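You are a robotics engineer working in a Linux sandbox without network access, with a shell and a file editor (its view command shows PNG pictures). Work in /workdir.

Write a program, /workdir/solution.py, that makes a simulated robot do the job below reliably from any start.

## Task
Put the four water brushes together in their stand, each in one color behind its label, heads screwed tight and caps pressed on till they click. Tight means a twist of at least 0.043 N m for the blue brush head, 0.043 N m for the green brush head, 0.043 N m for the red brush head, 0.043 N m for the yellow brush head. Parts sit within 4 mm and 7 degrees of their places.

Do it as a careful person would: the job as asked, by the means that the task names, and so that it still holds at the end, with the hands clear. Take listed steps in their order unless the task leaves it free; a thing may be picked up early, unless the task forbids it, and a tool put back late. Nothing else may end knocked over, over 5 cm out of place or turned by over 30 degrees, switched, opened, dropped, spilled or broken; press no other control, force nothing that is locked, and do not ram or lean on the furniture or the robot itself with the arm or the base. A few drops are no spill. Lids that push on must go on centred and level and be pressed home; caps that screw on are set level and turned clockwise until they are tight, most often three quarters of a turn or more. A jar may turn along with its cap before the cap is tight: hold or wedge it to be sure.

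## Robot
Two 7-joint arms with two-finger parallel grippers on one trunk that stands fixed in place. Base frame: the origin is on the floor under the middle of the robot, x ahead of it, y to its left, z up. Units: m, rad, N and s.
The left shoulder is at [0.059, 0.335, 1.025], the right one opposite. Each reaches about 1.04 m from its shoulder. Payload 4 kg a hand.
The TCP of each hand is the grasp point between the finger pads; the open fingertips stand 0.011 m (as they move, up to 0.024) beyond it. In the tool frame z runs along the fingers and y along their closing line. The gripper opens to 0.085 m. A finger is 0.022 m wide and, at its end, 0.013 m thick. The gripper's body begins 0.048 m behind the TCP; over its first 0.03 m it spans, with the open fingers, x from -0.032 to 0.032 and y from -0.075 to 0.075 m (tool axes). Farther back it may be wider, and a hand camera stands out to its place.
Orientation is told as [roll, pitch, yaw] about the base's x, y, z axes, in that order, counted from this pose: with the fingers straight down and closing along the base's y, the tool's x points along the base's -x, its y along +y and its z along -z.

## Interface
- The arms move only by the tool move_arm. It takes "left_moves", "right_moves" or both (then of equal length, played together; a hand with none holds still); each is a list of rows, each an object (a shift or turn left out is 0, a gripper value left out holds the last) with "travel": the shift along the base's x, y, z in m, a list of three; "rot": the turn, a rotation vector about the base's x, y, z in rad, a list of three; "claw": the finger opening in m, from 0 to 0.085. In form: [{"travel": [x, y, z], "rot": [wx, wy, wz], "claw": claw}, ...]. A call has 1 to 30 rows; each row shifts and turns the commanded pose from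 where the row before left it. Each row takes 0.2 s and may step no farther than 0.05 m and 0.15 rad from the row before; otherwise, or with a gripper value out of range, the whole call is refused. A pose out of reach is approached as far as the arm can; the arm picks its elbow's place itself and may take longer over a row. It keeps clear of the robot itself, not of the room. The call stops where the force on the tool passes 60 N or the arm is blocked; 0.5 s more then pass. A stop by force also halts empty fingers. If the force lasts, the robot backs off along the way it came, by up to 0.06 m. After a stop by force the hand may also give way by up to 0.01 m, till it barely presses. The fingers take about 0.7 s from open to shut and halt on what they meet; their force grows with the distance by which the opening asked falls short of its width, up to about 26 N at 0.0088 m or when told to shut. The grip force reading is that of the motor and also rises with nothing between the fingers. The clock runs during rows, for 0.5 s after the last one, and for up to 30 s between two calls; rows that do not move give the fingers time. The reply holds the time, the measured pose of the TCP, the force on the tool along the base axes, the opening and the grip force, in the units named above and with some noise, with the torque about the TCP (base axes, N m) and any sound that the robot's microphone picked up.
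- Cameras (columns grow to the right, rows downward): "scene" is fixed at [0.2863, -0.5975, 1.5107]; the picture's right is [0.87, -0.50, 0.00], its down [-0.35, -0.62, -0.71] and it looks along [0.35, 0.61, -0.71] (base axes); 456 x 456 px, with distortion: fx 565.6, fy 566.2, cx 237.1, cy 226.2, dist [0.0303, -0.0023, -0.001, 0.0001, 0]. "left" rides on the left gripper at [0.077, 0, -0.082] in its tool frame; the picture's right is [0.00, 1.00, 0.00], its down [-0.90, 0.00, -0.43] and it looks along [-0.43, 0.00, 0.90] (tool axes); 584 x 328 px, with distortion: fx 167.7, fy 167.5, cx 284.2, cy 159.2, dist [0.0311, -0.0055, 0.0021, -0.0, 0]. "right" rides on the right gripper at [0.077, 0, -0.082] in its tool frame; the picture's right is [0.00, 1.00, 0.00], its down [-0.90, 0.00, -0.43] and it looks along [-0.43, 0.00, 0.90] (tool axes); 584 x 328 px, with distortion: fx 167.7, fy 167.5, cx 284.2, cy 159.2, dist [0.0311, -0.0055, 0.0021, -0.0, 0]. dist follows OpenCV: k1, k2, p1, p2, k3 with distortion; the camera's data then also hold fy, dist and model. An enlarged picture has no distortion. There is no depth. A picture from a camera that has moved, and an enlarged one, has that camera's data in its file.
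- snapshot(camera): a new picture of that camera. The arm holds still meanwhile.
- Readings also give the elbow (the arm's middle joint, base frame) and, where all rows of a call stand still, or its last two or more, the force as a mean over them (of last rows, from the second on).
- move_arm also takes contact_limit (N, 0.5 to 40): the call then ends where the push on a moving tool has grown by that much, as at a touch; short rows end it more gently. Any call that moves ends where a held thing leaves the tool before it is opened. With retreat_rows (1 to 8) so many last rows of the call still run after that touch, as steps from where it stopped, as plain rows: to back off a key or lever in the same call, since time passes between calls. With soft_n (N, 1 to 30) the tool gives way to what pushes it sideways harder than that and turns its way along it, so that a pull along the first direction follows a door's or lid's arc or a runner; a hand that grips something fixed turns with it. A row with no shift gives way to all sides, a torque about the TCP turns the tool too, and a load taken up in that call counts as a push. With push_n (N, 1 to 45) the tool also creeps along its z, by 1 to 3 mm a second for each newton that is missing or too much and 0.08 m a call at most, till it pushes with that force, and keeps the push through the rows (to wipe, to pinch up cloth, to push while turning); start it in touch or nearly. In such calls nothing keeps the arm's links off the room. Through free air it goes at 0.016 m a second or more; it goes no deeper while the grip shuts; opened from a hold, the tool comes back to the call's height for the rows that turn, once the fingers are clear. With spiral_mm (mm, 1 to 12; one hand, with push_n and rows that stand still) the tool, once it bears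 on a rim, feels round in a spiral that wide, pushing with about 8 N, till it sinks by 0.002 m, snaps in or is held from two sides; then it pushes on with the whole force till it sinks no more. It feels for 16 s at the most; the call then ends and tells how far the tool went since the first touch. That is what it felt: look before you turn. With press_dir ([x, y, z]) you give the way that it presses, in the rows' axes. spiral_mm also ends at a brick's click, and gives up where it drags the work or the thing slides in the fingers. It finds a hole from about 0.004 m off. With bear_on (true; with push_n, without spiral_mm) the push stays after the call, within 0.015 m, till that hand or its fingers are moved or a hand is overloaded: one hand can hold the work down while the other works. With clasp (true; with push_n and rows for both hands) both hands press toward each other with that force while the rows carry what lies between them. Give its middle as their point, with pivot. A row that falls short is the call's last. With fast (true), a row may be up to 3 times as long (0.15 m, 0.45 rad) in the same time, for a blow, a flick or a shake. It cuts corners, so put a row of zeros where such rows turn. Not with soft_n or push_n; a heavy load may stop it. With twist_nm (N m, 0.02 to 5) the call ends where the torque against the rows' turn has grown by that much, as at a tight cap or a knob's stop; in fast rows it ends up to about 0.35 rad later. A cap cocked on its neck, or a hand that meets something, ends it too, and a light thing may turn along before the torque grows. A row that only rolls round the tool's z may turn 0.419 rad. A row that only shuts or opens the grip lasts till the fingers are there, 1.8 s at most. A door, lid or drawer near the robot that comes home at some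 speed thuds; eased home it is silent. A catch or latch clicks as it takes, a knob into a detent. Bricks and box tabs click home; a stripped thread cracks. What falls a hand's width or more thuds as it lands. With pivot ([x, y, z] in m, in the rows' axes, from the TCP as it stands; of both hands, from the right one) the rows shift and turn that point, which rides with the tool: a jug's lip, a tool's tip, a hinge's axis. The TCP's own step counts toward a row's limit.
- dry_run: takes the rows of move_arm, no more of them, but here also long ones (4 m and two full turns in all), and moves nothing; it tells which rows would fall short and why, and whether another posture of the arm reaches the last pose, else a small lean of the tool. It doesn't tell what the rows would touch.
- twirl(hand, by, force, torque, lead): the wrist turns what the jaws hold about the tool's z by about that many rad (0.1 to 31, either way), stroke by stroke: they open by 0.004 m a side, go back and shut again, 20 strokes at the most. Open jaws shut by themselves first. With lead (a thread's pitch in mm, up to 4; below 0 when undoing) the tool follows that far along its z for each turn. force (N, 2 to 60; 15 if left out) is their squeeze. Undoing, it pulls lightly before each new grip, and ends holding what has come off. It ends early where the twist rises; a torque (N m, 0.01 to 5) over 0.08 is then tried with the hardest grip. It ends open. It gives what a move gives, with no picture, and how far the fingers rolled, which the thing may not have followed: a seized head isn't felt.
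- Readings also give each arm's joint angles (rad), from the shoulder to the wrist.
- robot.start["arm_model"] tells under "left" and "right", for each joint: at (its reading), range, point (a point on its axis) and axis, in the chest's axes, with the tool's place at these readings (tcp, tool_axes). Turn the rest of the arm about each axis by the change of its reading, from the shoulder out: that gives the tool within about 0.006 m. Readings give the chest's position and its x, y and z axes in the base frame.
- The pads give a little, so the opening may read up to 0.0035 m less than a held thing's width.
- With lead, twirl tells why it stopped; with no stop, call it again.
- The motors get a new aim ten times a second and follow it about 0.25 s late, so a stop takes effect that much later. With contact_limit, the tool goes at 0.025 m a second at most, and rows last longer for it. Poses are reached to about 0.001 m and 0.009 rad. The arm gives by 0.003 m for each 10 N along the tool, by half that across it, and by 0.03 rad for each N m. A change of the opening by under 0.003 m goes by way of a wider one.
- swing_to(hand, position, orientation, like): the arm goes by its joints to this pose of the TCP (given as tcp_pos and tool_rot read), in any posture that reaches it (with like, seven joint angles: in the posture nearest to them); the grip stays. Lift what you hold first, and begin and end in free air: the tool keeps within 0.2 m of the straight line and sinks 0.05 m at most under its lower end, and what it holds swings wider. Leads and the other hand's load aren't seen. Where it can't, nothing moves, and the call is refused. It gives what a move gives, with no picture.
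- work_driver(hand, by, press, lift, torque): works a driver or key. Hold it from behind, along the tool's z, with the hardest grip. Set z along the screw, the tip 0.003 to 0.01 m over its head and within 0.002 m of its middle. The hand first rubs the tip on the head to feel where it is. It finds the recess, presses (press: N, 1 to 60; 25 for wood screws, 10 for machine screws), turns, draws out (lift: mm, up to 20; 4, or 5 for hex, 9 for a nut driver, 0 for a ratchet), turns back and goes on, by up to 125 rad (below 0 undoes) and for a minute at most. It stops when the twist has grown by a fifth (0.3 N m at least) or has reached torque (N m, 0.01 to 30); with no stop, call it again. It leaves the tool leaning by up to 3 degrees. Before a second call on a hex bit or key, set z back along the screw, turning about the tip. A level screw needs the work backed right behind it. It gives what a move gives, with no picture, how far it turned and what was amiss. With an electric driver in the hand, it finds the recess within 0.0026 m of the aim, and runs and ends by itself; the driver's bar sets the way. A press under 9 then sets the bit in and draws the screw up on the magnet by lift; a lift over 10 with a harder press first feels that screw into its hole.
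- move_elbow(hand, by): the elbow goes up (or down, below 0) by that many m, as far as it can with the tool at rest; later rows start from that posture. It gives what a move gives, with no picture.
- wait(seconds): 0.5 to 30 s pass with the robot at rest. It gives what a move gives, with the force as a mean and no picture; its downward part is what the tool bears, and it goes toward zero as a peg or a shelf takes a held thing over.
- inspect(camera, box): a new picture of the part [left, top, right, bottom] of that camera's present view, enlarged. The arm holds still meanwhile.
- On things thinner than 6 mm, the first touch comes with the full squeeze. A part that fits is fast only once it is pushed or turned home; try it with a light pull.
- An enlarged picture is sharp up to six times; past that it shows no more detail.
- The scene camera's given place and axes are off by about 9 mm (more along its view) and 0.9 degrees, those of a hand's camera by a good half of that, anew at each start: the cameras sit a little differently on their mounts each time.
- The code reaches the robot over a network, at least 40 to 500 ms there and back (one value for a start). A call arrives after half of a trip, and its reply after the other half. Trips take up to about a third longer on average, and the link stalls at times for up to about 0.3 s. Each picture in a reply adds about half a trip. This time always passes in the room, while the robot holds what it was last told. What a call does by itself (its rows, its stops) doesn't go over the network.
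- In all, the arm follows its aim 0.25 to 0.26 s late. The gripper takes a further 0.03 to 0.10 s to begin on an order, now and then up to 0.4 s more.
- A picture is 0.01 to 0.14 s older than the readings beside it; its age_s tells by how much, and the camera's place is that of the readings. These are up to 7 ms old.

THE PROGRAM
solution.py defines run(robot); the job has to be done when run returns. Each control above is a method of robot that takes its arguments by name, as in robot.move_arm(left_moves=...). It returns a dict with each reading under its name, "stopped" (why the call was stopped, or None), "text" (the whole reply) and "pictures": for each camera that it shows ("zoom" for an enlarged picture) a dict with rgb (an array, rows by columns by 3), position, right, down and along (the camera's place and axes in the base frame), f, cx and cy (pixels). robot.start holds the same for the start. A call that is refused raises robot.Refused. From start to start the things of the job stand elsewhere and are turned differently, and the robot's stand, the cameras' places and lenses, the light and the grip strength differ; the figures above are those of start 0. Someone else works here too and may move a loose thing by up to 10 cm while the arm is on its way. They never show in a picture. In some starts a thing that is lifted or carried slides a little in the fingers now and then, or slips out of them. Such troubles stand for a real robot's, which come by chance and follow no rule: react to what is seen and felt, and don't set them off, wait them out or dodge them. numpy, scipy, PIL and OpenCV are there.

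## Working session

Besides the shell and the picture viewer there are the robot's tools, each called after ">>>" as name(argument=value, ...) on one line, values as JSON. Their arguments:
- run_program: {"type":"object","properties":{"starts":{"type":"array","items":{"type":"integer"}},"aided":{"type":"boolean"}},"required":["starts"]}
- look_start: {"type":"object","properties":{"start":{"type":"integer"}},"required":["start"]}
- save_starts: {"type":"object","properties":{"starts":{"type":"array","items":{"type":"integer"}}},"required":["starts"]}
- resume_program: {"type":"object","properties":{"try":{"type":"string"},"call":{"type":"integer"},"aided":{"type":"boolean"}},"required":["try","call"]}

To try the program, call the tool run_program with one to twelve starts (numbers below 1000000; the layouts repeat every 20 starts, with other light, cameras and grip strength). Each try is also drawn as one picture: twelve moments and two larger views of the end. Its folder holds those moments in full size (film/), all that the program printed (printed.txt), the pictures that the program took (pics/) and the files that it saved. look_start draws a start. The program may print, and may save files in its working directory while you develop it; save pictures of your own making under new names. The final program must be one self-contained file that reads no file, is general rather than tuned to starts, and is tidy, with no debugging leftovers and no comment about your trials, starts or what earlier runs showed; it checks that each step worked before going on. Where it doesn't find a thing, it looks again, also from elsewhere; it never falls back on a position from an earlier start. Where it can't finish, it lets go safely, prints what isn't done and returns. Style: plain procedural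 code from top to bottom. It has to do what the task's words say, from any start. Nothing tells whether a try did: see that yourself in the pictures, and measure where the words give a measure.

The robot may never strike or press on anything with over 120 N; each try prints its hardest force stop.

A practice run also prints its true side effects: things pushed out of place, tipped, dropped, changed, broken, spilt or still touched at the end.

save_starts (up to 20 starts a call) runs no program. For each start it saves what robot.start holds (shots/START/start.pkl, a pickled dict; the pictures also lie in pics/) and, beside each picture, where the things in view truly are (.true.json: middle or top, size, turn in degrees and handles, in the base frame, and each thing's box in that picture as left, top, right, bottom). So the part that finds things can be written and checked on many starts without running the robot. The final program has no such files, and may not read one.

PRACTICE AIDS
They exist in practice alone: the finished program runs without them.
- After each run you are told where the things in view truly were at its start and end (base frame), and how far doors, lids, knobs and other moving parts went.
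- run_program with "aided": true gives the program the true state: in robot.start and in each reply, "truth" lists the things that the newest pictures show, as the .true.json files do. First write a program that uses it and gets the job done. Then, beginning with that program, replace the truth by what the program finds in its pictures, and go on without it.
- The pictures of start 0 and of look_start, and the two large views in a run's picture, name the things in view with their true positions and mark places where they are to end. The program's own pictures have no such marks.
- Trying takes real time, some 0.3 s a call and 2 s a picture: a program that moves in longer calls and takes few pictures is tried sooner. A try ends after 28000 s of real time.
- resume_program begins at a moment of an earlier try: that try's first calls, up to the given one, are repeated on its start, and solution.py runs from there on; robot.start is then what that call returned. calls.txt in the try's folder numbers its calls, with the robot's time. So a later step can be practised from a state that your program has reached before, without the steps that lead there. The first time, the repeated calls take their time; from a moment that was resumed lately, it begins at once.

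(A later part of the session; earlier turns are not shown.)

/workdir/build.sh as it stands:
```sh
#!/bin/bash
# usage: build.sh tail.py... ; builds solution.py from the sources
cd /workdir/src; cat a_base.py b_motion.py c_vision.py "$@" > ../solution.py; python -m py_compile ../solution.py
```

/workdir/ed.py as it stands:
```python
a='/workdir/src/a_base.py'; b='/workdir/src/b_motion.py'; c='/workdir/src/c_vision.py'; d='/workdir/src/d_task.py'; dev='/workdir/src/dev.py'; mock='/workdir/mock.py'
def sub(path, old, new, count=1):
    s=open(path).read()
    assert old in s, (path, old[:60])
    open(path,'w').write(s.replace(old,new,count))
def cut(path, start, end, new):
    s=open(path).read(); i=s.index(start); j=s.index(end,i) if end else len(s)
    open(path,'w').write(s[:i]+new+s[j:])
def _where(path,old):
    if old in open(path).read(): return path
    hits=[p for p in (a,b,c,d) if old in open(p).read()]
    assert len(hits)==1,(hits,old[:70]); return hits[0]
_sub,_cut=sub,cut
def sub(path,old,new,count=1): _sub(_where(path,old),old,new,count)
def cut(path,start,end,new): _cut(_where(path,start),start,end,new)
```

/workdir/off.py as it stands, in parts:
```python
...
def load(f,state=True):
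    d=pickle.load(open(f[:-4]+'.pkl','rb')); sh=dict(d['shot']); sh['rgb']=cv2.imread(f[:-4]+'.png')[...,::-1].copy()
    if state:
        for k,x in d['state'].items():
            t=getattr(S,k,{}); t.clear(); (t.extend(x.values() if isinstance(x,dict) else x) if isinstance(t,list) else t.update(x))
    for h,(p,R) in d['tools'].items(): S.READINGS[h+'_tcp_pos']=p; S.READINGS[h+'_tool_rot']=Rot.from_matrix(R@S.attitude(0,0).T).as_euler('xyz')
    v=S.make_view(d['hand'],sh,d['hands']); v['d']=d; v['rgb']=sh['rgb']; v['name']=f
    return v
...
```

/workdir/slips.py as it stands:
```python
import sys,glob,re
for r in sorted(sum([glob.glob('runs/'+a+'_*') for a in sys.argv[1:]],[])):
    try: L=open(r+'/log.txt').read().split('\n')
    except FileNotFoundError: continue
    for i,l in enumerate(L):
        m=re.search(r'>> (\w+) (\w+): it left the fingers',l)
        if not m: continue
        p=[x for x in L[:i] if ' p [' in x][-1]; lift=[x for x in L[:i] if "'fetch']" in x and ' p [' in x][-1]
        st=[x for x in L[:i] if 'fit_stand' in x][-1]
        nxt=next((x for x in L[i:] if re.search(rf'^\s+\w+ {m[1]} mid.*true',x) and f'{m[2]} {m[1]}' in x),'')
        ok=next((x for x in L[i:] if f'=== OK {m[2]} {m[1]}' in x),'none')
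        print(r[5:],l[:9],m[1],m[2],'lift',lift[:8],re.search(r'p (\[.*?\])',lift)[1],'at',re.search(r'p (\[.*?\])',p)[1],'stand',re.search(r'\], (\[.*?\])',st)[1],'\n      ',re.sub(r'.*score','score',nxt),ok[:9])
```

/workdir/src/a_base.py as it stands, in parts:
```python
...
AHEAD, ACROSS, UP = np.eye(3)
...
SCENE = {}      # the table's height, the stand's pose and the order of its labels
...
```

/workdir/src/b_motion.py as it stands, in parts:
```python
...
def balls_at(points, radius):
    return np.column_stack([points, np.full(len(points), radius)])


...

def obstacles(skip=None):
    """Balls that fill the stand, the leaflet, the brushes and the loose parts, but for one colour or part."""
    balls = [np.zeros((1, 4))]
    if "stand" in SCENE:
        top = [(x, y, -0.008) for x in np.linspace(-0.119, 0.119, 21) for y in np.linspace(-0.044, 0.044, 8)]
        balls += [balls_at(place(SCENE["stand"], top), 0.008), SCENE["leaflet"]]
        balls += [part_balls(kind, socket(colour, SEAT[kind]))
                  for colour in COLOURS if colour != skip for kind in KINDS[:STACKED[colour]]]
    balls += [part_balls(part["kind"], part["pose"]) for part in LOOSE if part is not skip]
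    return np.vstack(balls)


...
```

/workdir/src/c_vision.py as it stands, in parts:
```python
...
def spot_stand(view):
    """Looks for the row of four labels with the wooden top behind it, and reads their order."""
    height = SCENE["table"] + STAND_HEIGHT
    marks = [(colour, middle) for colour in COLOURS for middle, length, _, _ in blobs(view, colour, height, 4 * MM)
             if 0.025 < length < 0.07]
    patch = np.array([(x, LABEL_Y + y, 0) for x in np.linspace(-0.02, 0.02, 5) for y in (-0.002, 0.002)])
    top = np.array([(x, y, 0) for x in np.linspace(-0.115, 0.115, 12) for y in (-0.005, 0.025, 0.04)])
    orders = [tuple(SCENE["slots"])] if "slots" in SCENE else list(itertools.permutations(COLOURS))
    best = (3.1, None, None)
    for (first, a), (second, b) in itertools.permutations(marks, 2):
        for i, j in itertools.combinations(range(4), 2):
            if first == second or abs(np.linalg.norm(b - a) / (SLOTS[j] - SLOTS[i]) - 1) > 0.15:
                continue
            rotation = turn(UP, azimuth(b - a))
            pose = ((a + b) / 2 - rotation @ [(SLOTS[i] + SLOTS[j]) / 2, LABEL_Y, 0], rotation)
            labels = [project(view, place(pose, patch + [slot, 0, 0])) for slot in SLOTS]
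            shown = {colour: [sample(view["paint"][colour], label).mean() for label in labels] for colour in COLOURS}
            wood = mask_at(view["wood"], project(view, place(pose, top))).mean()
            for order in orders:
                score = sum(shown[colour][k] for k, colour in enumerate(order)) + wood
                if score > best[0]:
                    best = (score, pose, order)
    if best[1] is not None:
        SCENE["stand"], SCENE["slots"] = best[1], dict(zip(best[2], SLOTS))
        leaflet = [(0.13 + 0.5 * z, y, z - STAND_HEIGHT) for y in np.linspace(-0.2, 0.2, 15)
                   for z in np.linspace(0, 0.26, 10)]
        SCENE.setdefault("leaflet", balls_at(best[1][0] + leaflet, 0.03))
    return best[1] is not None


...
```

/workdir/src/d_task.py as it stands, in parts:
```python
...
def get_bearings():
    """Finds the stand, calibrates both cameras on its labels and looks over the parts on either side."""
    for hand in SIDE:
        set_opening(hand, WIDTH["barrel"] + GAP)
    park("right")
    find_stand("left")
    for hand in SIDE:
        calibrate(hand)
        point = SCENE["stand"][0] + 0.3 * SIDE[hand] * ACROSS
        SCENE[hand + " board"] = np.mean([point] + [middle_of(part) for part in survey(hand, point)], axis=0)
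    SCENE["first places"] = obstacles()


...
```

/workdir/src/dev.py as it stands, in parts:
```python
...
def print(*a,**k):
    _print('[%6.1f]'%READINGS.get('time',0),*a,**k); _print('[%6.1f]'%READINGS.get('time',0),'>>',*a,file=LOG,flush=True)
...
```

```bash
cd /workdir; cat mock.py; python - <<'E'
import json
d=json.load(open('shots/0/pics/000_scene.true.json')) if __import__('os').path.exists('shots/0/pics/000_scene.true.json') else None
print(__import__('os').listdir('shots/0'), __import__('os').listdir('shots/0/pics'))
if d:
    for t in (d if isinstance(d,list) else d.get('things',d)): print(t)
E
```

```text
"""usage: mock.py START [slip=P] [move=P] [slide=P] [seed=N] : runs solution.py (dev build) on a crude kinematic mock"""
import sys,os,json,glob,pickle,time,importlib.util,numpy as np,cv2,itertools
cv2.setNumThreads(1)
from scipy.spatial.transform import Rotation as Rot
start=int(sys.argv[1]); OPT=dict(slip=0,move=0,slide=0,seed=0,stand=0); OPT.update({a.split('=')[0]:float(a.split('=')[1]) for a in sys.argv[2:]})
out=f'/workdir/runs/m{start}'; os.makedirs(out,exist_ok=True); os.chdir(out)
for f in glob.glob('v*'): os.remove(f)
os.environ['MOCK']='1'
sys.path.insert(0,'/workdir'); import solution as S
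rng=np.random.default_rng(int(OPT['seed'])*100+start); UP=S.UP; MM=.001
RGB=dict(blue=(30,90,190),green=(35,140,60),red=(180,30,25),yellow=(200,170,20))
def box(lo,hi): return np.array(list(itertools.product(*zip(lo,hi))))
class Mock:
    class Refused(Exception): pass
    def __init__(m):
        m.start=pickle.load(open(f'/workdir/shots/{start%20}/start.pkl','rb')); m.t=0; T={}
        for f in glob.glob(f'/workdir/shots/{start%20}/pics/*.true.json'):
            for t in json.load(open(f))['things']: T[t['name']]=t
        st=T['water brush stand']; m.stand=(np.array([*st['centre'][:2],.8021]),S.turn(UP,st['yaw']))
        m.slots=dict(zip(S.COLOURS,S.SLOTS)); m.boards=[np.array([*T[n]['centre'][:2],.768]) for n in('brush barrel board','brush head board')]
        m.parts={}
        for k in S.KINDS:
            for i,c in enumerate(S.COLOURS):
                t=T.get(f'{c} brush {k}')
                if k=='barrel':
                    xy=t['centre'][:2] if t else m.boards[0][:2]+[(-.081,.027,-.027,.081)[i],(-.05,-.05,.06,.06)[i]]
                    R=S.turn(S.AHEAD,90); p=np.array([*xy,.7825])-.045*R[:,2]
                    while any(np.linalg.norm(q['pose'][0]-p)<.03 for q in m.parts.values()): p=p+[.035,0,0]
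                elif t and t['tilt']>45: R=S.turn(UP,t['yaw'])@S.turn(S.AHEAD,90); p=np.array([*t['centre'][:2],.768+S.WIDTH[k]/2])-S.LENGTH[k]/2*R[:,2]
                else: R=np.eye(3); p=np.array([*(t['centre'][:2] if t else m.boards[1][:2]+[.0,-.09+.06*i]),.768])
                m.parts[k,c]=dict(kind=k,colour=c,pose=(p,R),hand=None,seat=None,turns=0,home=False,moved=False)
        m.tool={h:(np.array(m.start[h+'_tcp_pos']),S.attitude(0,0)) for h in S.SIDE}; m.width=dict.fromkeys(S.SIDE,.085); m.heard=''; m.torque=0; m.warned=set(); m.standmoved=False
        m.mount={h:np.r_[rng.normal(0,.003,3),rng.normal(0,.005,3)] for h in S.SIDE}
    def note(m,*a): S.log('   !! MOCK',*a)
    def warn(m,key,*a):
        if key not in m.warned: m.warned.add(key); m.note('COLLISION',key,*a); print('COLLISION',round(m.t),key,*a)
    def socket(m,c,h): return S.place(m.stand,[m.slots[c],S.HOLE_Y,h-S.MOUTH['barrel']])
    def floor(m,p):
        l=S.place(S.inverse(m.stand),p)
        if abs(l[0])<.125 and abs(l[1])<.05: return .8021
        return .768 if any(abs(p[0]-b[0])<.1175 and abs(p[1]-b[1])<.14 for b in m.boards) else .76
    def held(m,h): return next((q for q in m.parts.values() if q['hand']==h),None)
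    def reply(m,stopped=None):
        r=dict(stopped=stopped,text=m.heard,time=m.t); m.heard=''
        for h in S.SIDE:
            p,R=m.tool[h]; q=m.held(h); tq=0
            if q and q['kind']=='head' and q['seat'] is not None: tq=max(0,q['turns']-1090)*.02
            r.update({h+'_tcp_pos':p.tolist(),h+'_tool_rot':Rot.from_matrix(R@S.attitude(0,0).T).as_euler('xyz').tolist(),h+'_width':m.width[h],h+'_wrist_force':[0,0,0],h+'_mean force':[0,0,0],h+'_wrist_torque':[0,0,round(tq+rng.normal(0,.02),2)],h+'_joint angles':np.radians(S.joint_angles(h,S.posture(h,m.tool[h]))).tolist()})
        r['truth']=[dict(name=f"{q['colour']} brush {q['kind']}",centre=S.place(q['pose'],S.LENGTH[q['kind']]/2*UP).round(4).tolist(),foot_top_z=0,tilt=round(S.arccos(q['pose'][1][2,2])),yaw=0) for q in m.parts.values()]+[dict(name='water brush stand',centre=m.stand[0].round(4).tolist(),yaw=round(S.azimuth(m.stand[1][:,0]),2))]
        return r
    def drop(m,q,spread):
        k=q['kind']; q['hand']=None
        for _ in range(100):
            c=S.place(q['pose'],S.LENGTH[k]/2*UP)+[*rng.normal(0,spread+_*.001,2),0]; R=S.turn(UP,rng.uniform(0,360))@S.turn(S.AHEAD,90)
            fl={m.floor(c+s*.55*S.LENGTH[k]*R[:,2]) for s in(-1,0,1)}
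            c[2]=max(fl)+(.0065 if k=='barrel' else S.WIDTH[k]/2); pose=(c-S.LENGTH[k]/2*R[:,2],R); B=S.part_balls(k,pose)
            O=np.vstack([S.part_balls(o['kind'],o['pose']) for o in m.parts.values() if o is not q])
            if len(fl)==1 and max(fl)<.8 and np.linalg.norm(B[:,None,:3]-O[:,:3],axis=2).min()>.018: break
        q['pose']=pose; m.note('dropped',k,q['colour'],c.round(3)); print('  dropped',round(m.t),k,q['colour'],c.round(3))
    def goto(m,h,pose,force=0):
        """one small step; returns a stop reason"""
        q=m.held(h); stop=None; j=S.posture(h,pose)
        if m.t>10 and not((j>S.JOINT_LOW-8)&(j<S.JOINT_HIGH+8)).all(): m.warn((h,'reach',int(m.t//20)),j.round())
        if q:
            new=S.compose(pose,q['grip']); k=q['kind']; c=q['colour']; lv=S.KINDS.index(k)
            if q['seat'] is None:
                mo=m.socket(c,S.MOUTH[k]); off=np.linalg.norm((new[0]-mo)[:2]); ready=lv==0 or m.parts[S.KINDS[lv-1],c]['seat'] is not None
                if ready and off<.006 and new[0][2]<mo[2] and new[1][2,2]>.9:
                    if off<(.003 if force==8 else .001): q['seat']=0; m.note('entered',k,c,'off',round(off*1e3,2),'lean',round(S.arccos(new[1][2,2]),1))
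                    else: pose=S.shifted(pose,(mo[2]-new[0][2])*UP); stop='touch'; m.note('on rim',k,c,round(off*1e3,2))
                else:
                    low=S.place(new,S.body(k)[0][1]); gap=low[:,2].min()-m.floor(low[low[:,2].argmin()])
                    if gap<-.0005: pose=S.shifted(pose,-(gap+.0004)*UP); stop='touch'
            if q['seat'] is not None:
                if k=='head': q['turns']=max(0,q['turns']-np.degrees(S.rotvec(pose[1]@m.tool[h][1].T)[2]))
                if k=='cap' and force>=4 and not q['home'] and new[0][2]<m.socket(c,S.SEAT[k]+.003)[2]: q['home']=True; m.heard='heard: snap'
                low=m.socket(c,{'barrel':0,'head':S.SEAT[k]+.0056*max(0,1-q['turns']/1090),'cap':S.SEAT[k]+.0025*(not q['home'])}[k])[2]
                if new[0][2]<low: pose=S.shifted(pose,(low-new[0][2])*UP); stop='touch'
                if new[0][2]>m.socket(c,S.MOUTH[k])[2] and q['turns']<20: q['seat']=None
                if k=='head' and q['turns']>1093: q['home']=True; stop='twist' if S.rotvec(pose[1]@m.tool[h][1].T)[2]<0 else None
            q['pose']=S.compose(pose,q['grip'])
            if q['seat'] is not None: q['pose']=(np.array([*m.socket(c,0)[:2],q['pose'][0][2]]),m.stand[1])
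            elif q['pose'][0][2]>.8:
                d=np.linalg.norm(pose[0]-m.tool[h][0])
                if rng.random()<OPT['slip']*d/.4: m.drop(q,.03); m.width[h]=0.; stop='lost'
                elif rng.random()<OPT['slide']*d/.4:
                    piv=.015*UP; R=S.turn(S.ACROSS,rng.normal(0,5)); q['grip']=(piv+R@(q['grip'][0]-piv)+[rng.normal(0,.002),0,rng.normal(0,.002)],R@q['grip'][1]); m.note('slid'); print('  slid',round(m.t))
        m.tool[h]=pose; boxes=S.hand_boxes(m.width[h])
        for o in m.parts.values():
            if o is q: continue
            d=np.linalg.norm(o['pose'][0]-pose[0])
            if d<.12 and o['seat'] is None and not o['hand'] and not o['moved'] and not q:
                o['moved']=True
                if rng.random()<OPT['move']:
                    for _ in range(50):
                        new=S.shifted(o['pose'],rng.uniform(.02,.1)*S.direction(rng.uniform(0,360))); B=S.part_balls(o['kind'],new)
                        O=np.vstack([S.part_balls(x['kind'],x['pose']) for x in m.parts.values() if x is not o])
                        if all(m.floor(b)==.768 for b in B[:,:3]) and np.linalg.norm(B[:,None,:3]-O[:,:3],axis=2).min()>.03:
                            o['pose']=S.shifted(new,-.008*UP*(o['kind']=='barrel' and new[0][2]>.78)); m.note('moved',o['kind'],o['colour']); print('  moved',round(m.t),o['kind'],o['colour']); break
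            if d<.3:
                B=S.part_balls(o['kind'],o['pose']); room=S.clearance(pose,boxes,B)
                if room<-.003: m.warn((h,o['kind'],o['colour']),round(room*1e3,1)); stop=stop or 'hit'
                if q and q['seat'] is None and (o['colour']!=q['colour'] or o['seat'] is None):
                    A=S.part_balls(q['kind'],q['pose'])
                    if (np.linalg.norm(A[:,None,:3]-B[:,:3],axis=2)-A[:,None,3]-B[:,3]).min()<-.003: m.warn((q['kind'],q['colour'],o['kind'],o['colour']))
        if S.clearance(pose,boxes,S.arm_balls(S.OTHER[h],m.tool[S.OTHER[h]]))<0: m.warn(('hands',int(m.t//20)))
        pts=S.place(pose,np.vstack([box(*b) for b in boxes]))
        for p in pts[pts[:,2]<.8021]:
            if p[2]<m.floor(p)-.001: m.warn((h,'floor',int(m.t//20)),p.round(3)); stop=stop or 'hit'
        if OPT['stand'] and not m.standmoved and m.t>OPT['stand'] and not any(x['hand'] and x['seat'] is not None for x in m.parts.values()) and all(np.linalg.norm(t[0]-m.stand[0])>.15 for t in m.tool.values()):
            m.standmoved=True; d=np.array([-.07,.01,0]); m.stand=S.shifted(m.stand,d); print('  stand moved',round(m.t))
            for o in m.parts.values():
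                if o['seat'] is not None: o['pose']=S.shifted(o['pose'],d)
        return stop
    def claw(m,h,w):
        q=m.held(h); m.t+=.7; T=m.tool[h]
        if q and w>m.width[h]:
            q['hand']=None
            if q['seat'] is None:
                low=S.place(q['pose'],S.body(q['kind'])[0][1]); gap=low[:,2].min()-m.floor(q['pose'][0])
                if gap>.012: m.drop(q,.01)
            elif q['kind']=='barrel': q['pose']=(m.socket(q['colour'],0),m.stand[1]); q['home']=True
        elif not q and w<.01:
            for o in m.parts.values():
                L=S.compose(S.inverse(T),o['pose']); pts=S.place(L,np.outer(np.linspace(.001,{'barrel':.08,'head':.022,'cap':.041}[o['kind']],40),UP))
                ins=(abs(pts[:,0])<.011)&(abs(pts[:,1])<m.width[h]/2)&(pts[:,2]>-.014)&(pts[:,2]<.0235)
                if ins.sum()>2 and abs(L[1][1,2])<.7:
                    c=pts[ins].mean(0); ax=L[1][:,2]; R=Rot.align_vectors([S.unit(ax*[1,0,1])],[ax])[0].as_matrix()
                    o['grip']=(c*[1,0,1]+R@(L[0]-c),R@L[1]); o['hand']=h; o['moved']=True; w=S.WIDTH[o['kind']]; m.note('gripped',o['kind'],o['colour'],(c*1e3).round(1)); break
        elif q: w=m.width[h]
        m.width[h]=w
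    def move_arm(m,left_moves=None,right_moves=None,pivot=None,fast=False,contact_limit=None,push_n=None,press_dir=None,twist_nm=None,spiral_mm=None,**kw):
        h='left' if left_moves else 'right'; rows=left_moves or right_moves; stop=None
        if not 1<=len(rows)<=30: raise m.Refused('rows')
        piv=None if pivot is None else np.array(pivot)@m.tool[h][1]
        for r in rows:
            tr=np.array(r.get('travel',[0,0,0.]),float); ro=np.array(r.get('rot',[0,0,0.]),float)
            if np.linalg.norm(tr)>(.15 if fast else .05) or np.linalg.norm(ro)>(.45 if fast else .15): raise m.Refused('row too long')
            if 'claw' in r: m.claw(h,r['claw'])
            if push_n: tr=tr+np.array(press_dir)*(.0032 if not spiral_mm else .01)
            n=int(max(np.linalg.norm(tr)/(.002 if contact_limit or push_n else .01),np.linalg.norm(ro)/(.03 if twist_nm else .2)))+1
            m.t+=max(.2,np.linalg.norm(tr)/.025*bool(contact_limit))
            for _ in range(n):
                p,R=m.tool[h]; R2=Rot.from_rotvec(ro/n).as_matrix()@R; p2=p+tr/n+(0 if piv is None else R@piv-R2@piv)
                s=m.goto(h,(p2,R2),push_n or 0)
                if s=='lost' or s=='twist' and twist_nm or s in('touch','hit') and contact_limit: stop=s; break
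            if stop: break
        m.t+=.7; return m.reply(stop)
    def swing_to(m,hand,position,orientation,like):
        a=S.posture(hand,m.tool[hand]); goal=(np.array(position),Rot.from_euler('xyz',orientation).as_matrix()@S.attitude(0,0)); b=S.posture(hand,goal); stop=None
        for j in np.linspace(a,b,int(abs(b-a).max()/3)+2)[1:]:
            if m.goto(hand,S.pose_at(hand,j))=='lost': stop='lost'; break
        m.t+=1.1+.05*abs(b-a).max(); return m.reply(stop)
    def wait(m,seconds): m.t+=seconds+.2; return m.reply()
    def inspect(m,camera,box):
        lens=m.start['pictures'][camera]; z=584/(box[2]-box[0]); told=S.compose(m.tool[camera],(S.CAMERA_PLACE,S.CAMERA_AXES)); mt=m.mount[camera]
        true=S.compose(told,(mt[:3],Rot.from_rotvec(mt[3:]).as_matrix())); f=lens['f']*z; c=(np.array([lens['cx'],lens['cy']])-box[:2])*z
        im=np.full((328*2,584*2,3),(120,118,105),np.uint8); inv=S.inverse(true)
        def poly(P,col):
            L=S.place(inv,P)
            if L[:,2].max()<.012: return
            if L[:,2].min()<.01:
                A,B=L[L[:,2]>=.01],L[L[:,2]<.01]; L=np.vstack([A]+[a+(b-a)*(a[2]-.01)/(a[2]-b[2]) for a in A[::max(1,len(A)//8)] for b in B[::max(1,len(B)//8)]])
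            px=2*(c+f*L[:,:2]/L[:,2:])+.5
            cv2.fillConvexPoly(im,np.round(cv2.convexHull(np.clip(px,-30000,30000).astype(np.float32))*16).astype(np.int32),col,shift=4)
        for b in m.boards: poly(b+globals()['box']((-.1175,-.14,-.008),(.1175,.14,0)),(105,107,108))
        bx=globals()['box']; poly(S.place(m.stand,bx((-.125,-.05,-.042),(.125,.05,0))),(80,52,35)); poly(S.place(m.stand,bx((-.12,-.046,0),(.12,-.017,0))),(160,160,150))
        for col,s in m.slots.items():
            poly(S.place(m.stand,S.ring(0,*S.LABEL)+[s,S.LABEL_Y,0]),RGB[col]); poly(S.place(m.stand,S.ring(0,.0095,.007,.003)+[s,S.HOLE_Y,0]),(15,10,8))
        L=[]
        for q in m.parts.values():
            above=max(0,.8021-q['pose'][0][2])*(q['seat'] is not None); lv=S.KINDS.index(q['kind'])
            covered=lv<2 and m.parts[S.KINDS[lv+1],q['colour']]['seat'] is not None
            for k,(cl,P) in enumerate(S.body(q['kind'],above)):
                if not(covered and k==1): L.append((S.place(q['pose'],P),tuple(int(x*(1,.85,.95)[lv]) for x in RGB[q['colour']]) if cl else (170,170,165)))
        for h in S.SIDE:
            for b in S.hand_boxes(m.width[h])[:7 if h==camera else None]: L.append((S.place(m.tool[h],bx(*(b+[[.0005]*3,[-.0005]*3]))),(35,35,35)))
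        for P,col in sorted(L,key=lambda x:-np.linalg.norm(x[0].mean(0)-true[0])): poly(P,col)
        im=cv2.GaussianBlur(cv2.resize(im,(584,328),interpolation=cv2.INTER_AREA),(0,0),.6); im=np.clip(im+rng.normal(0,1.5,im.shape),0,255).astype(np.uint8)
        m.t+=.3; return dict(stopped=None,text='',pictures=dict(zoom=dict(rgb=im,position=told[0],right=told[1][:,0],down=told[1][:,1],along=told[1][:,2],f=f,cx=c[0],cy=c[1])))
m=Mock(); t0=time.time()
try: S.run(m)
finally:
    ok=sum(q['seat'] is not None and (q['home'] or q['turns']>1092) for q in m.parts.values())
    print('MOCK',start,'home',ok,'sim %.0f s'%m.t,'cpu %.0f s'%(time.time()-t0),'calls',S.DEV['calls'],'pics',S.DEV['n'])
['start.pkl', 'pics'] ['000_scene.png', '000_left.json', '000_left.png', '000_scene.json', '000_scene.true.json', '000_right.true.json', '000_right.png', '000_left.true.json', '000_right.json']
{'name': 'water brush stand', 'centre': [0.628, 0.061, 0.781], 'size': [0.25, 0.1, 0.042], 'yaw': 107.0, 'tilt': 0, 'foot_top_z': [0.76, 0.802], 'box': [174, 165, 290, 272]}
{'name': 'blue brush barrel', 'centre': [0.649, 0.319, 0.782], 'size': [0.018, 0.013, 0.09], 'yaw': -3.0, 'tilt': 90, 'foot_top_z': [0.776, 0.789], 'box': [164, 125, 179, 146]}
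{'name': 'green brush barrel', 'centre': [0.541, 0.324, 0.782], 'size': [0.018, 0.013, 0.09], 'yaw': -3.0, 'tilt': 90, 'foot_top_z': [0.776, 0.789], 'box': [110, 140, 122, 163]}
{'name': 'red brush barrel', 'centre': [0.708, 0.426, 0.782], 'size': [0.018, 0.013, 0.09], 'yaw': -3.0, 'tilt': 90, 'foot_top_z': [0.776, 0.789]}
{'name': 'yellow brush barrel', 'centre': [0.6, 0.431, 0.782], 'size': [0.018, 0.013, 0.09], 'yaw': -3.0, 'tilt': 90, 'foot_top_z': [0.776, 0.789]}
{'name': 'blue brush head', 'centre': [0.578, -0.22, 0.792], 'size': [0.016, 0.016, 0.048], 'yaw': -90.0, 'tilt': 0, 'foot_top_z': [0.768, 0.816], 'box': [276, 327, 287, 349]}
{'name': 'blue brush cap', 'centre': [0.663, -0.324, 0.789], 'size': [0.014, 0.014, 0.042], 'yaw': 8.0, 'tilt': 0, 'foot_top_z': [0.768, 0.81], 'box': [364, 354, 377, 377]}
{'name': 'green brush head', 'centre': [0.578, -0.34, 0.793], 'size': [0.016, 0.016, 0.051], 'yaw': -90.0, 'tilt': 0, 'foot_top_z': [0.768, 0.819], 'box': [322, 392, 335, 414]}
{'name': 'green brush cap', 'centre': [0.668, -0.22, 0.789], 'size': [0.014, 0.014, 0.042], 'yaw': -90.0, 'tilt': 0, 'foot_top_z': [0.768, 0.81], 'box': [324, 301, 335, 323]}
{'name': 'red brush head', 'centre': [0.578, -0.16, 0.795], 'size': [0.016, 0.016, 0.054], 'yaw': -90.0, 'tilt': 0, 'foot_top_z': [0.768, 0.822], 'box': [255, 297, 265, 321]}
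{'name': 'red brush cap', 'centre': [0.668, -0.28, 0.789], 'size': [0.014, 0.014, 0.042], 'yaw': -90.0, 'tilt': 0, 'foot_top_z': [0.768, 0.81], 'box': [348, 329, 360, 352]}
{'name': 'yellow brush head', 'centre': [0.584, -0.296, 0.794], 'size': [0.016, 0.016, 0.053], 'yaw': -77.0, 'tilt': 0, 'foot_top_z': [0.768, 0.821], 'box': [308, 363, 320, 387]}
{'name': 'yellow brush cap', 'centre': [0.668, -0.16, 0.789], 'size': [0.014, 0.014, 0.042], 'yaw': -90.0, 'tilt': 0, 'foot_top_z': [0.768, 0.81], 'box': [302, 275, 312, 297]}
{'name': 'brush barrel board', 'centre': [0.624, 0.369, 0.768], 'size': [0.28, 0.235, 0.016], 'yaw': -93.0, 'tilt': 0, 'foot_top_z': [0.76, 0.776], 'box': [80, 112, 226, 193]}
{'name': 'brush head board', 'centre': [0.628, -0.25, 0.771], 'size': [0.28, 0.235, 0.022], 'yaw': -90.0, 'tilt': 0, 'foot_top_z': [0.76, 0.782], 'box': [208, 256, 443, 466]}
{'name': 'water brush leaflet', 'centre': [0.872, 0.05, 0.895], 'size': [0.42, 0.193, 0.265], 'yaw': -90.0, 'tilt': 0, 'foot_top_z': [0.762, 1.027], 'box': [235, 4, 467, 270]}
```

```bash
cd /workdir; cp -r src src_020pre; python - <<'E'
import json,glob,numpy as np
for s in range(20):
    T={}
    for f in glob.glob(f'/workdir/shots/{s}/pics/*.true.json'):
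        for t in json.load(open(f))['things']: T[t['name']]=t
    st=T['water brush stand']; l=T.get('water brush leaflet')
    P=np.array([t['centre'] for n,t in T.items() if n.split()[0] in('blue','green','red','yellow')])
    L=P[P[:,1]>st['centre'][1]]; R=P[P[:,1]<st['centre'][1]]
    print(s,'stand',st['centre'][:2],st['yaw'],'leaflet',l and (l['centre'],l['size'],l['yaw']),'foot-stand %.3f'%(l['centre'][0]-l['size'][1]/2-st['centre'][0]),'foot-L %.3f foot-R %.3f'%(l['centre'][0]-l['size'][1]/2-L[:,0].mean(),l['centre'][0]-l['size'][1]/2-R[:,0].mean()),len(L),len(R))
E
python slips.py 019 2>&1 | tail -20
```

```text
0 stand [0.628, 0.061] 107.0 leaflet ([0.872, 0.05, 0.895], [0.42, 0.193, 0.265], -90.0) foot-stand 0.147 foot-L 0.151 foot-R 0.152 4 8
1 stand [0.625, -0.061] -95.0 leaflet ([0.822, -0.05, 0.895], [0.42, 0.193, 0.265], -90.0) foot-stand 0.100 foot-L 0.147 foot-R 0.161 4 8
019_start0 [ 308.3]  red barrel lift [ 298.9] [0.7065 0.4096 0.8263] at [0.6713 0.3009 0.9015] stand [627.6, 60.7, 802.0] 
       score 0.71 true ([0.834, 0.431, 0.768], [0.762, 0.775], 90, -147.0) [ 566.4] 
019_start0 [ 448.4]  red barrel lift [ 442.9] [0.5923 0.3354 0.8239] at [0.6285 0.3368 0.8628] stand [628.5, 60.3, 802.0] 
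       score 0.95 true ([0.614, 0.339, 0.774], [0.768, 0.781], 90, 53.0) [ 566.4] 
019_start0 [1597.2]  blue cap lift [1584.9] [ 0.6621 -0.3243  0.8388] at [ 0.6587 -0.1152  0.9733] stand [628.9, 61.4, 802.0] 
       score 0.82 true ([0.657, -0.149, 0.789], [0.768, 0.81], 0, 109.0) [1655.8] 
019_start14 [1142.4]  yellow head lift [1111.3] [ 0.5167 -0.3008  0.8308] at [ 0.567  -0.1062  0.9189] stand [563.8, 8.2, 801.9] 
       score 0.66 true ([0.558, -0.162, 0.776], [0.766, 0.785], 90, 177.0) [1354.2] 
019_start7 [ 190.2]  yellow barrel lift [ 184.0] [0.4316 0.2908 0.8253] at [0.4314 0.2916 0.8997] stand [465.4, -38.8, 802.2] 
       score 0.80 true ([0.432, 0.307, 0.782], [0.776, 0.789], 90, 1.0) [ 243.2] 
019_start7 [ 455.1]  blue barrel lift [ 443.0] [0.4866 0.1804 0.825 ] at [0.5469 0.1199 0.9489] stand [466.0, -39.7, 802.2] 
       score 0.92 true ([0.69, 0.284, 0.768], [0.762, 0.775], 90, 56.0) [ 655.1] 
019_start7 [1388.1]  green cap lift [1385.8] [ 0.5194 -0.3363  0.8401] at [ 0.5193 -0.3363  0.8397] stand [466.1, -39.5, 802.2] 
       score 0.84 true ([0.52, -0.336, 0.789], [0.768, 0.81], 0, -106.0) [1508.5] 
019_start7 [1430.2]  green cap lift [1422.4] [ 0.5196 -0.3365  0.8399] at [ 0.5153 -0.2562  0.9731] stand [466.2, -38.7, 802.2] 
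       score 0.80 true ([0.488, -0.299, 0.775], [0.767, 0.783], 90, 13.0) [1508.5] Traceback (most recent call last):
  File "<stdin>", line 9, in <module>
TypeError: 'NoneType' object is not subscriptable
```

```bash
cd /workdir; python - <<'E'
import json,glob,numpy as np
for s in range(20):
    T={}
    for f in glob.glob(f'/workdir/shots/{s}/pics/*.true.json'):
        for t in json.load(open(f))['things']: T[t['name']]=t
    st=T['water brush stand']; l=T.get('water brush leaflet')
    P=np.array([t['centre'] for n,t in T.items() if n.split()[0] in('blue','green','red','yellow')])
    L=P[P[:,1]>st['centre'][1]]; R=P[P[:,1]<st['centre'][1]]
    if l is None: print(s,'stand',st['centre'][:2],st['yaw'],'no leaflet in view', T['brush head board']['centre']); continue
    print(s,'stand',st['centre'][:2],st['yaw'],'leaflet',l and (l['centre'],l['yaw']),'foot-stand %.3f'%(l['centre'][0]-l['size'][1]/2-st['centre'][0]),'foot-L %.3f foot-R %.3f'%(l['centre'][0]-l['size'][1]/2-L[:,0].mean(),l['centre'][0]-l['size'][1]/2-R[:,0].mean()),len(L),len(R))
E
```

```text
0 stand [0.628, 0.061] 107.0 leaflet ([0.872, 0.05, 0.895], -90.0) foot-stand 0.147 foot-L 0.151 foot-R 0.152 4 8
1 stand [0.625, -0.061] -95.0 leaflet ([0.822, -0.05, 0.895], -90.0) foot-stand 0.100 foot-L 0.147 foot-R 0.161 4 8
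2 stand [0.556, 0.04] -93.0 no leaflet in view [0.579, -0.26, 0.771]
3 stand [0.555, 0.009] -83.0 leaflet ([0.772, 0.0, 0.895], -90.0) foot-stand 0.120 foot-L 0.147 foot-R 0.155 4 8
4 stand [0.567, 0.012] -86.0 leaflet ([0.822, 0.0, 0.895], -90.0) foot-stand 0.158 foot-L 0.147 foot-R 0.151 4 8
5 stand [0.691, -0.005] -79.0 no leaflet in view [0.678, -0.3, 0.771]
6 stand [0.581, -0.06] -91.0 leaflet ([0.772, -0.05, 0.895], -90.0) foot-stand 0.095 foot-L 0.155 foot-R 0.150 4 8
7 stand [0.466, -0.039] -94.0 leaflet ([0.722, -0.05, 0.895], -90.0) foot-stand 0.159 foot-L 0.166 foot-R 0.152 4 8
8 stand [0.674, 0.001] -92.0 no leaflet in view [0.678, -0.3, 0.771]
9 stand [0.534, 0.044] -76.0 no leaflet in view [0.528, -0.25, 0.771]
10 stand [0.594, -0.013] -88.0 leaflet ([0.822, 0.0, 0.895], -90.0) foot-stand 0.131 foot-L 0.152 foot-R 0.151 4 8
11 stand [0.683, -0.002] -103.0 no leaflet in view [0.678, -0.3, 0.771]
12 stand [0.56, -0.045] -98.0 leaflet ([0.822, -0.05, 0.895], -90.0) foot-stand 0.165 foot-L 0.149 foot-R 0.155 4 8
13 stand [0.567, 0.002] -89.0 no leaflet in view [0.527, -0.329, 0.771]
14 stand [0.564, 0.009] -91.0 no leaflet in view [0.579, -0.29, 0.771]
15 stand [0.659, -0.004] -90.0 no leaflet in view [0.622, -0.296, 0.771]
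16 stand [0.612, -0.057] -87.0 leaflet ([0.822, -0.05, 0.895], -90.0) foot-stand 0.113 foot-L 0.153 foot-R 0.149 4 8
17 stand [0.597, 0.098] -76.0 leaflet ([0.822, 0.1, 0.895], -90.0) foot-stand 0.128 foot-L 0.144 foot-R 0.156 4 8
18 stand [0.559, -0.001] 111.0 no leaflet in view [0.578, -0.3, 0.771]
19 stand [0.513, -0.017] -92.0 no leaflet in view [0.471, -0.326, 0.771]
```

View /workdir/start0/pics/000_scene.png

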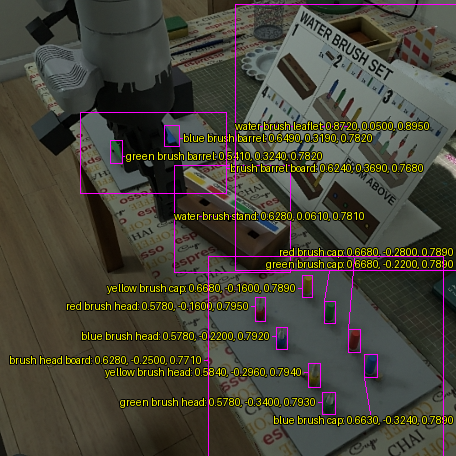

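```bash
cd /workdir; cat > e.py <<'E'
from ed import *
sub(b,'''def obstacles(skip=None):''','''def leaflet_at(foot):
    """Balls that fill the leaflet, which stands at this point of the table and leans away."""
    sheet = [(0.03 + 0.6 * z, y, z) for y in np.linspace(-0.2, 0.2, 15) for z in np.linspace(0, 0.26, 10)]
    return balls_at(np.add([*foot[:2], SCENE["table"]], sheet), 0.03)


def obstacles(skip=None):''')
cut(c,'''        leaflet = [(0.13 + 0.5 * z''','''    return best[1] is not None''','''        SCENE.setdefault("leaflet", leaflet_at(best[1][0] + 0.09 * AHEAD))
''')
sub(d,'''    SCENE["first places"] = obstacles()''','''    SCENE["leaflet"] = leaflet_at((SCENE["left board"] + SCENE["right board"]) / 2 + 0.135 * AHEAD)
    SCENE["first places"] = obstacles()''')
E
python e.py; ./build.sh d_task.py; time python land.py 16
```

```text
barrel front 16 grip 16 grip or push 16
barrel ends 53 grip 52 grip or push 52
barrel behind 11 grip 10 grip or push 10
head front 16 grip 14 grip or push 14
head ends 53 grip 51 grip or push 51
head behind 11 grip 10 grip or push 10
cap front 16 grip 16 grip or push 16
cap ends 50 grip 50 grip or push 50
cap behind 14 grip 10 grip or push 10
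slowest 1.4738221168518066
real	2m41.263s
user	2m41.313s
sys	0m0.056s
```

```bash
cd /workdir; ./build.sh d_task.py dev.py; N=14 ./mk.sh "12 1" slip=0.15 move=0.15 slide=0.1 seed=3; df -h /workdir | tail -1; du -sh runs
```

```text
  moved 417 cap red
  moved 419 cap yellow
[ 701.8] red head: it is not to be made out
[1227.7] All four brushes are together.
MOCK 12 home 12 sim 1228 s cpu 69 s calls 705 pics 113
COLLISION 1841 ('right', 'floor', 92) [ 0.668 -0.131  0.799]
[1844.4] green head: the fingers did not get hold of it
COLLISION 1873 ('right', 'floor', 93) [ 0.666 -0.133  0.799]
[1876.6] green head: the fingers did not get hold of it
[1907.0] green head: the left hand finds no grip on it
COLLISION 1954 ('right', 'floor', 97) [ 0.668 -0.131  0.799]
[1957.4] green head: the fingers did not get hold of it
COLLISION 1986 ('right', 'floor', 99) [ 0.666 -0.133  0.799]
[1989.6] green head: the fingers did not get hold of it
[2020.0] green head: the left hand finds no grip on it
COLLISION 2067 ('right', 'floor', 103) [ 0.668 -0.131  0.799]
[2070.4] green head: the fingers did not get hold of it
[2109.9] Not done: red barrel, green head, red head, green cap, red cap
MOCK 1 home 7 sim 2110 s cpu 202 s calls 1145 pics 229
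/dev/vda        252G  3.7G   78G   5% /
1.7G	runs
```

```bash
cd /workdir; cat v/m1.txt | cut -c1-160 | head -70
```

```text
  moved 204 barrel red
[ 208.5] red barrel: it has been moved
  dropped 253 barrel red [ 0.799 -0.079  0.766]
[ 255.1] red barrel: it left the fingers
[ 345.9] red barrel: it is not to be seen
[ 413.3] red barrel: it is not to be seen
[ 474.9] red barrel: it is not to be seen
[ 548.6] red barrel: it is not to be seen
[ 563.8] red barrel: it is not to be seen
[ 568.2] red barrel: it is not to be seen
[ 580.3] red barrel: it is not to be seen
[ 592.2] red barrel: it is not to be seen
  dropped 932 head green [ 0.699 -0.146  0.768]
[ 936.7] green head: it left the fingers
COLLISION 987 ('right', 'floor', 49) [ 0.666 -0.134  0.799]
[ 991.0] green head: the fingers did not get hold of it
[1020.3] green head: the left hand finds no grip on it
COLLISION 1062 ('right', 'floor', 53) [ 0.666 -0.134  0.799]
[1065.6] green head: the fingers did not get hold of it
COLLISION 1090 ('right', 'floor', 54) [ 0.668 -0.131  0.799]
[1093.2] green head: the fingers did not get hold of it
[1122.5] green head: the left hand finds no grip on it
COLLISION 1164 ('right', 'floor', 58) [ 0.666 -0.134  0.799]
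[1167.9] green head: the fingers did not get hold of it
COLLISION 1192 ('right', 'floor', 59) [ 0.668 -0.131  0.799]
[1195.5] green head: the fingers did not get hold of it
[1224.8] green head: the left hand finds no grip on it
COLLISION 1267 ('right', 'floor', 63) [ 0.666 -0.134  0.799]
[1270.1] green head: the fingers did not get hold of it
[1589.8] red barrel: it is not to be seen
[1596.2] red barrel: it is not to be seen
[1608.9] red barrel: it is not to be seen
[1620.7] red barrel: it is not to be seen
[1625.6] red barrel: it is not to be seen
[1638.3] red barrel: it is not to be seen
[1650.1] red barrel: it is not to be seen
[1655.0] red barrel: it is not to be seen
[1667.7] red barrel: it is not to be seen
[1679.6] red barrel: it is not to be seen
COLLISION 1728 ('right', 'floor', 86) [ 0.666 -0.134  0.799]
[1731.4] green head: the fingers did not get hold of it
COLLISION 1760 ('right', 'floor', 87) [ 0.666 -0.133  0.799]
COLLISION 1762 ('right', 'floor', 88) [ 0.666 -0.133  0.799]
[1763.6] green head: the fingers did not get hold of it
[1794.0] green head: the left hand finds no grip on it
COLLISION 1841 ('right', 'floor', 92) [ 0.668 -0.131  0.799]
[1844.4] green head: the fingers did not get hold of it
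COLLISION 1873 ('right', 'floor', 93) [ 0.666 -0.133  0.799]
[1876.6] green head: the fingers did not get hold of it
[1907.0] green head: the left hand finds no grip on it
COLLISION 1954 ('right', 'floor', 97) [ 0.668 -0.131  0.799]
[1957.4] green head: the fingers did not get hold of it
COLLISION 1986 ('right', 'floor', 99) [ 0.666 -0.133  0.799]
[1989.6] green head: the fingers did not get hold of it
[2020.0] green head: the left hand finds no grip on it
COLLISION 2067 ('right', 'floor', 103) [ 0.668 -0.131  0.799]
[2070.4] green head: the fingers did not get hold of it
[2109.9] Not done: red barrel, green head, red head, green cap, red cap
MOCK 1 home 7 sim 2110 s cpu 202 s calls 1145 pics 229
```

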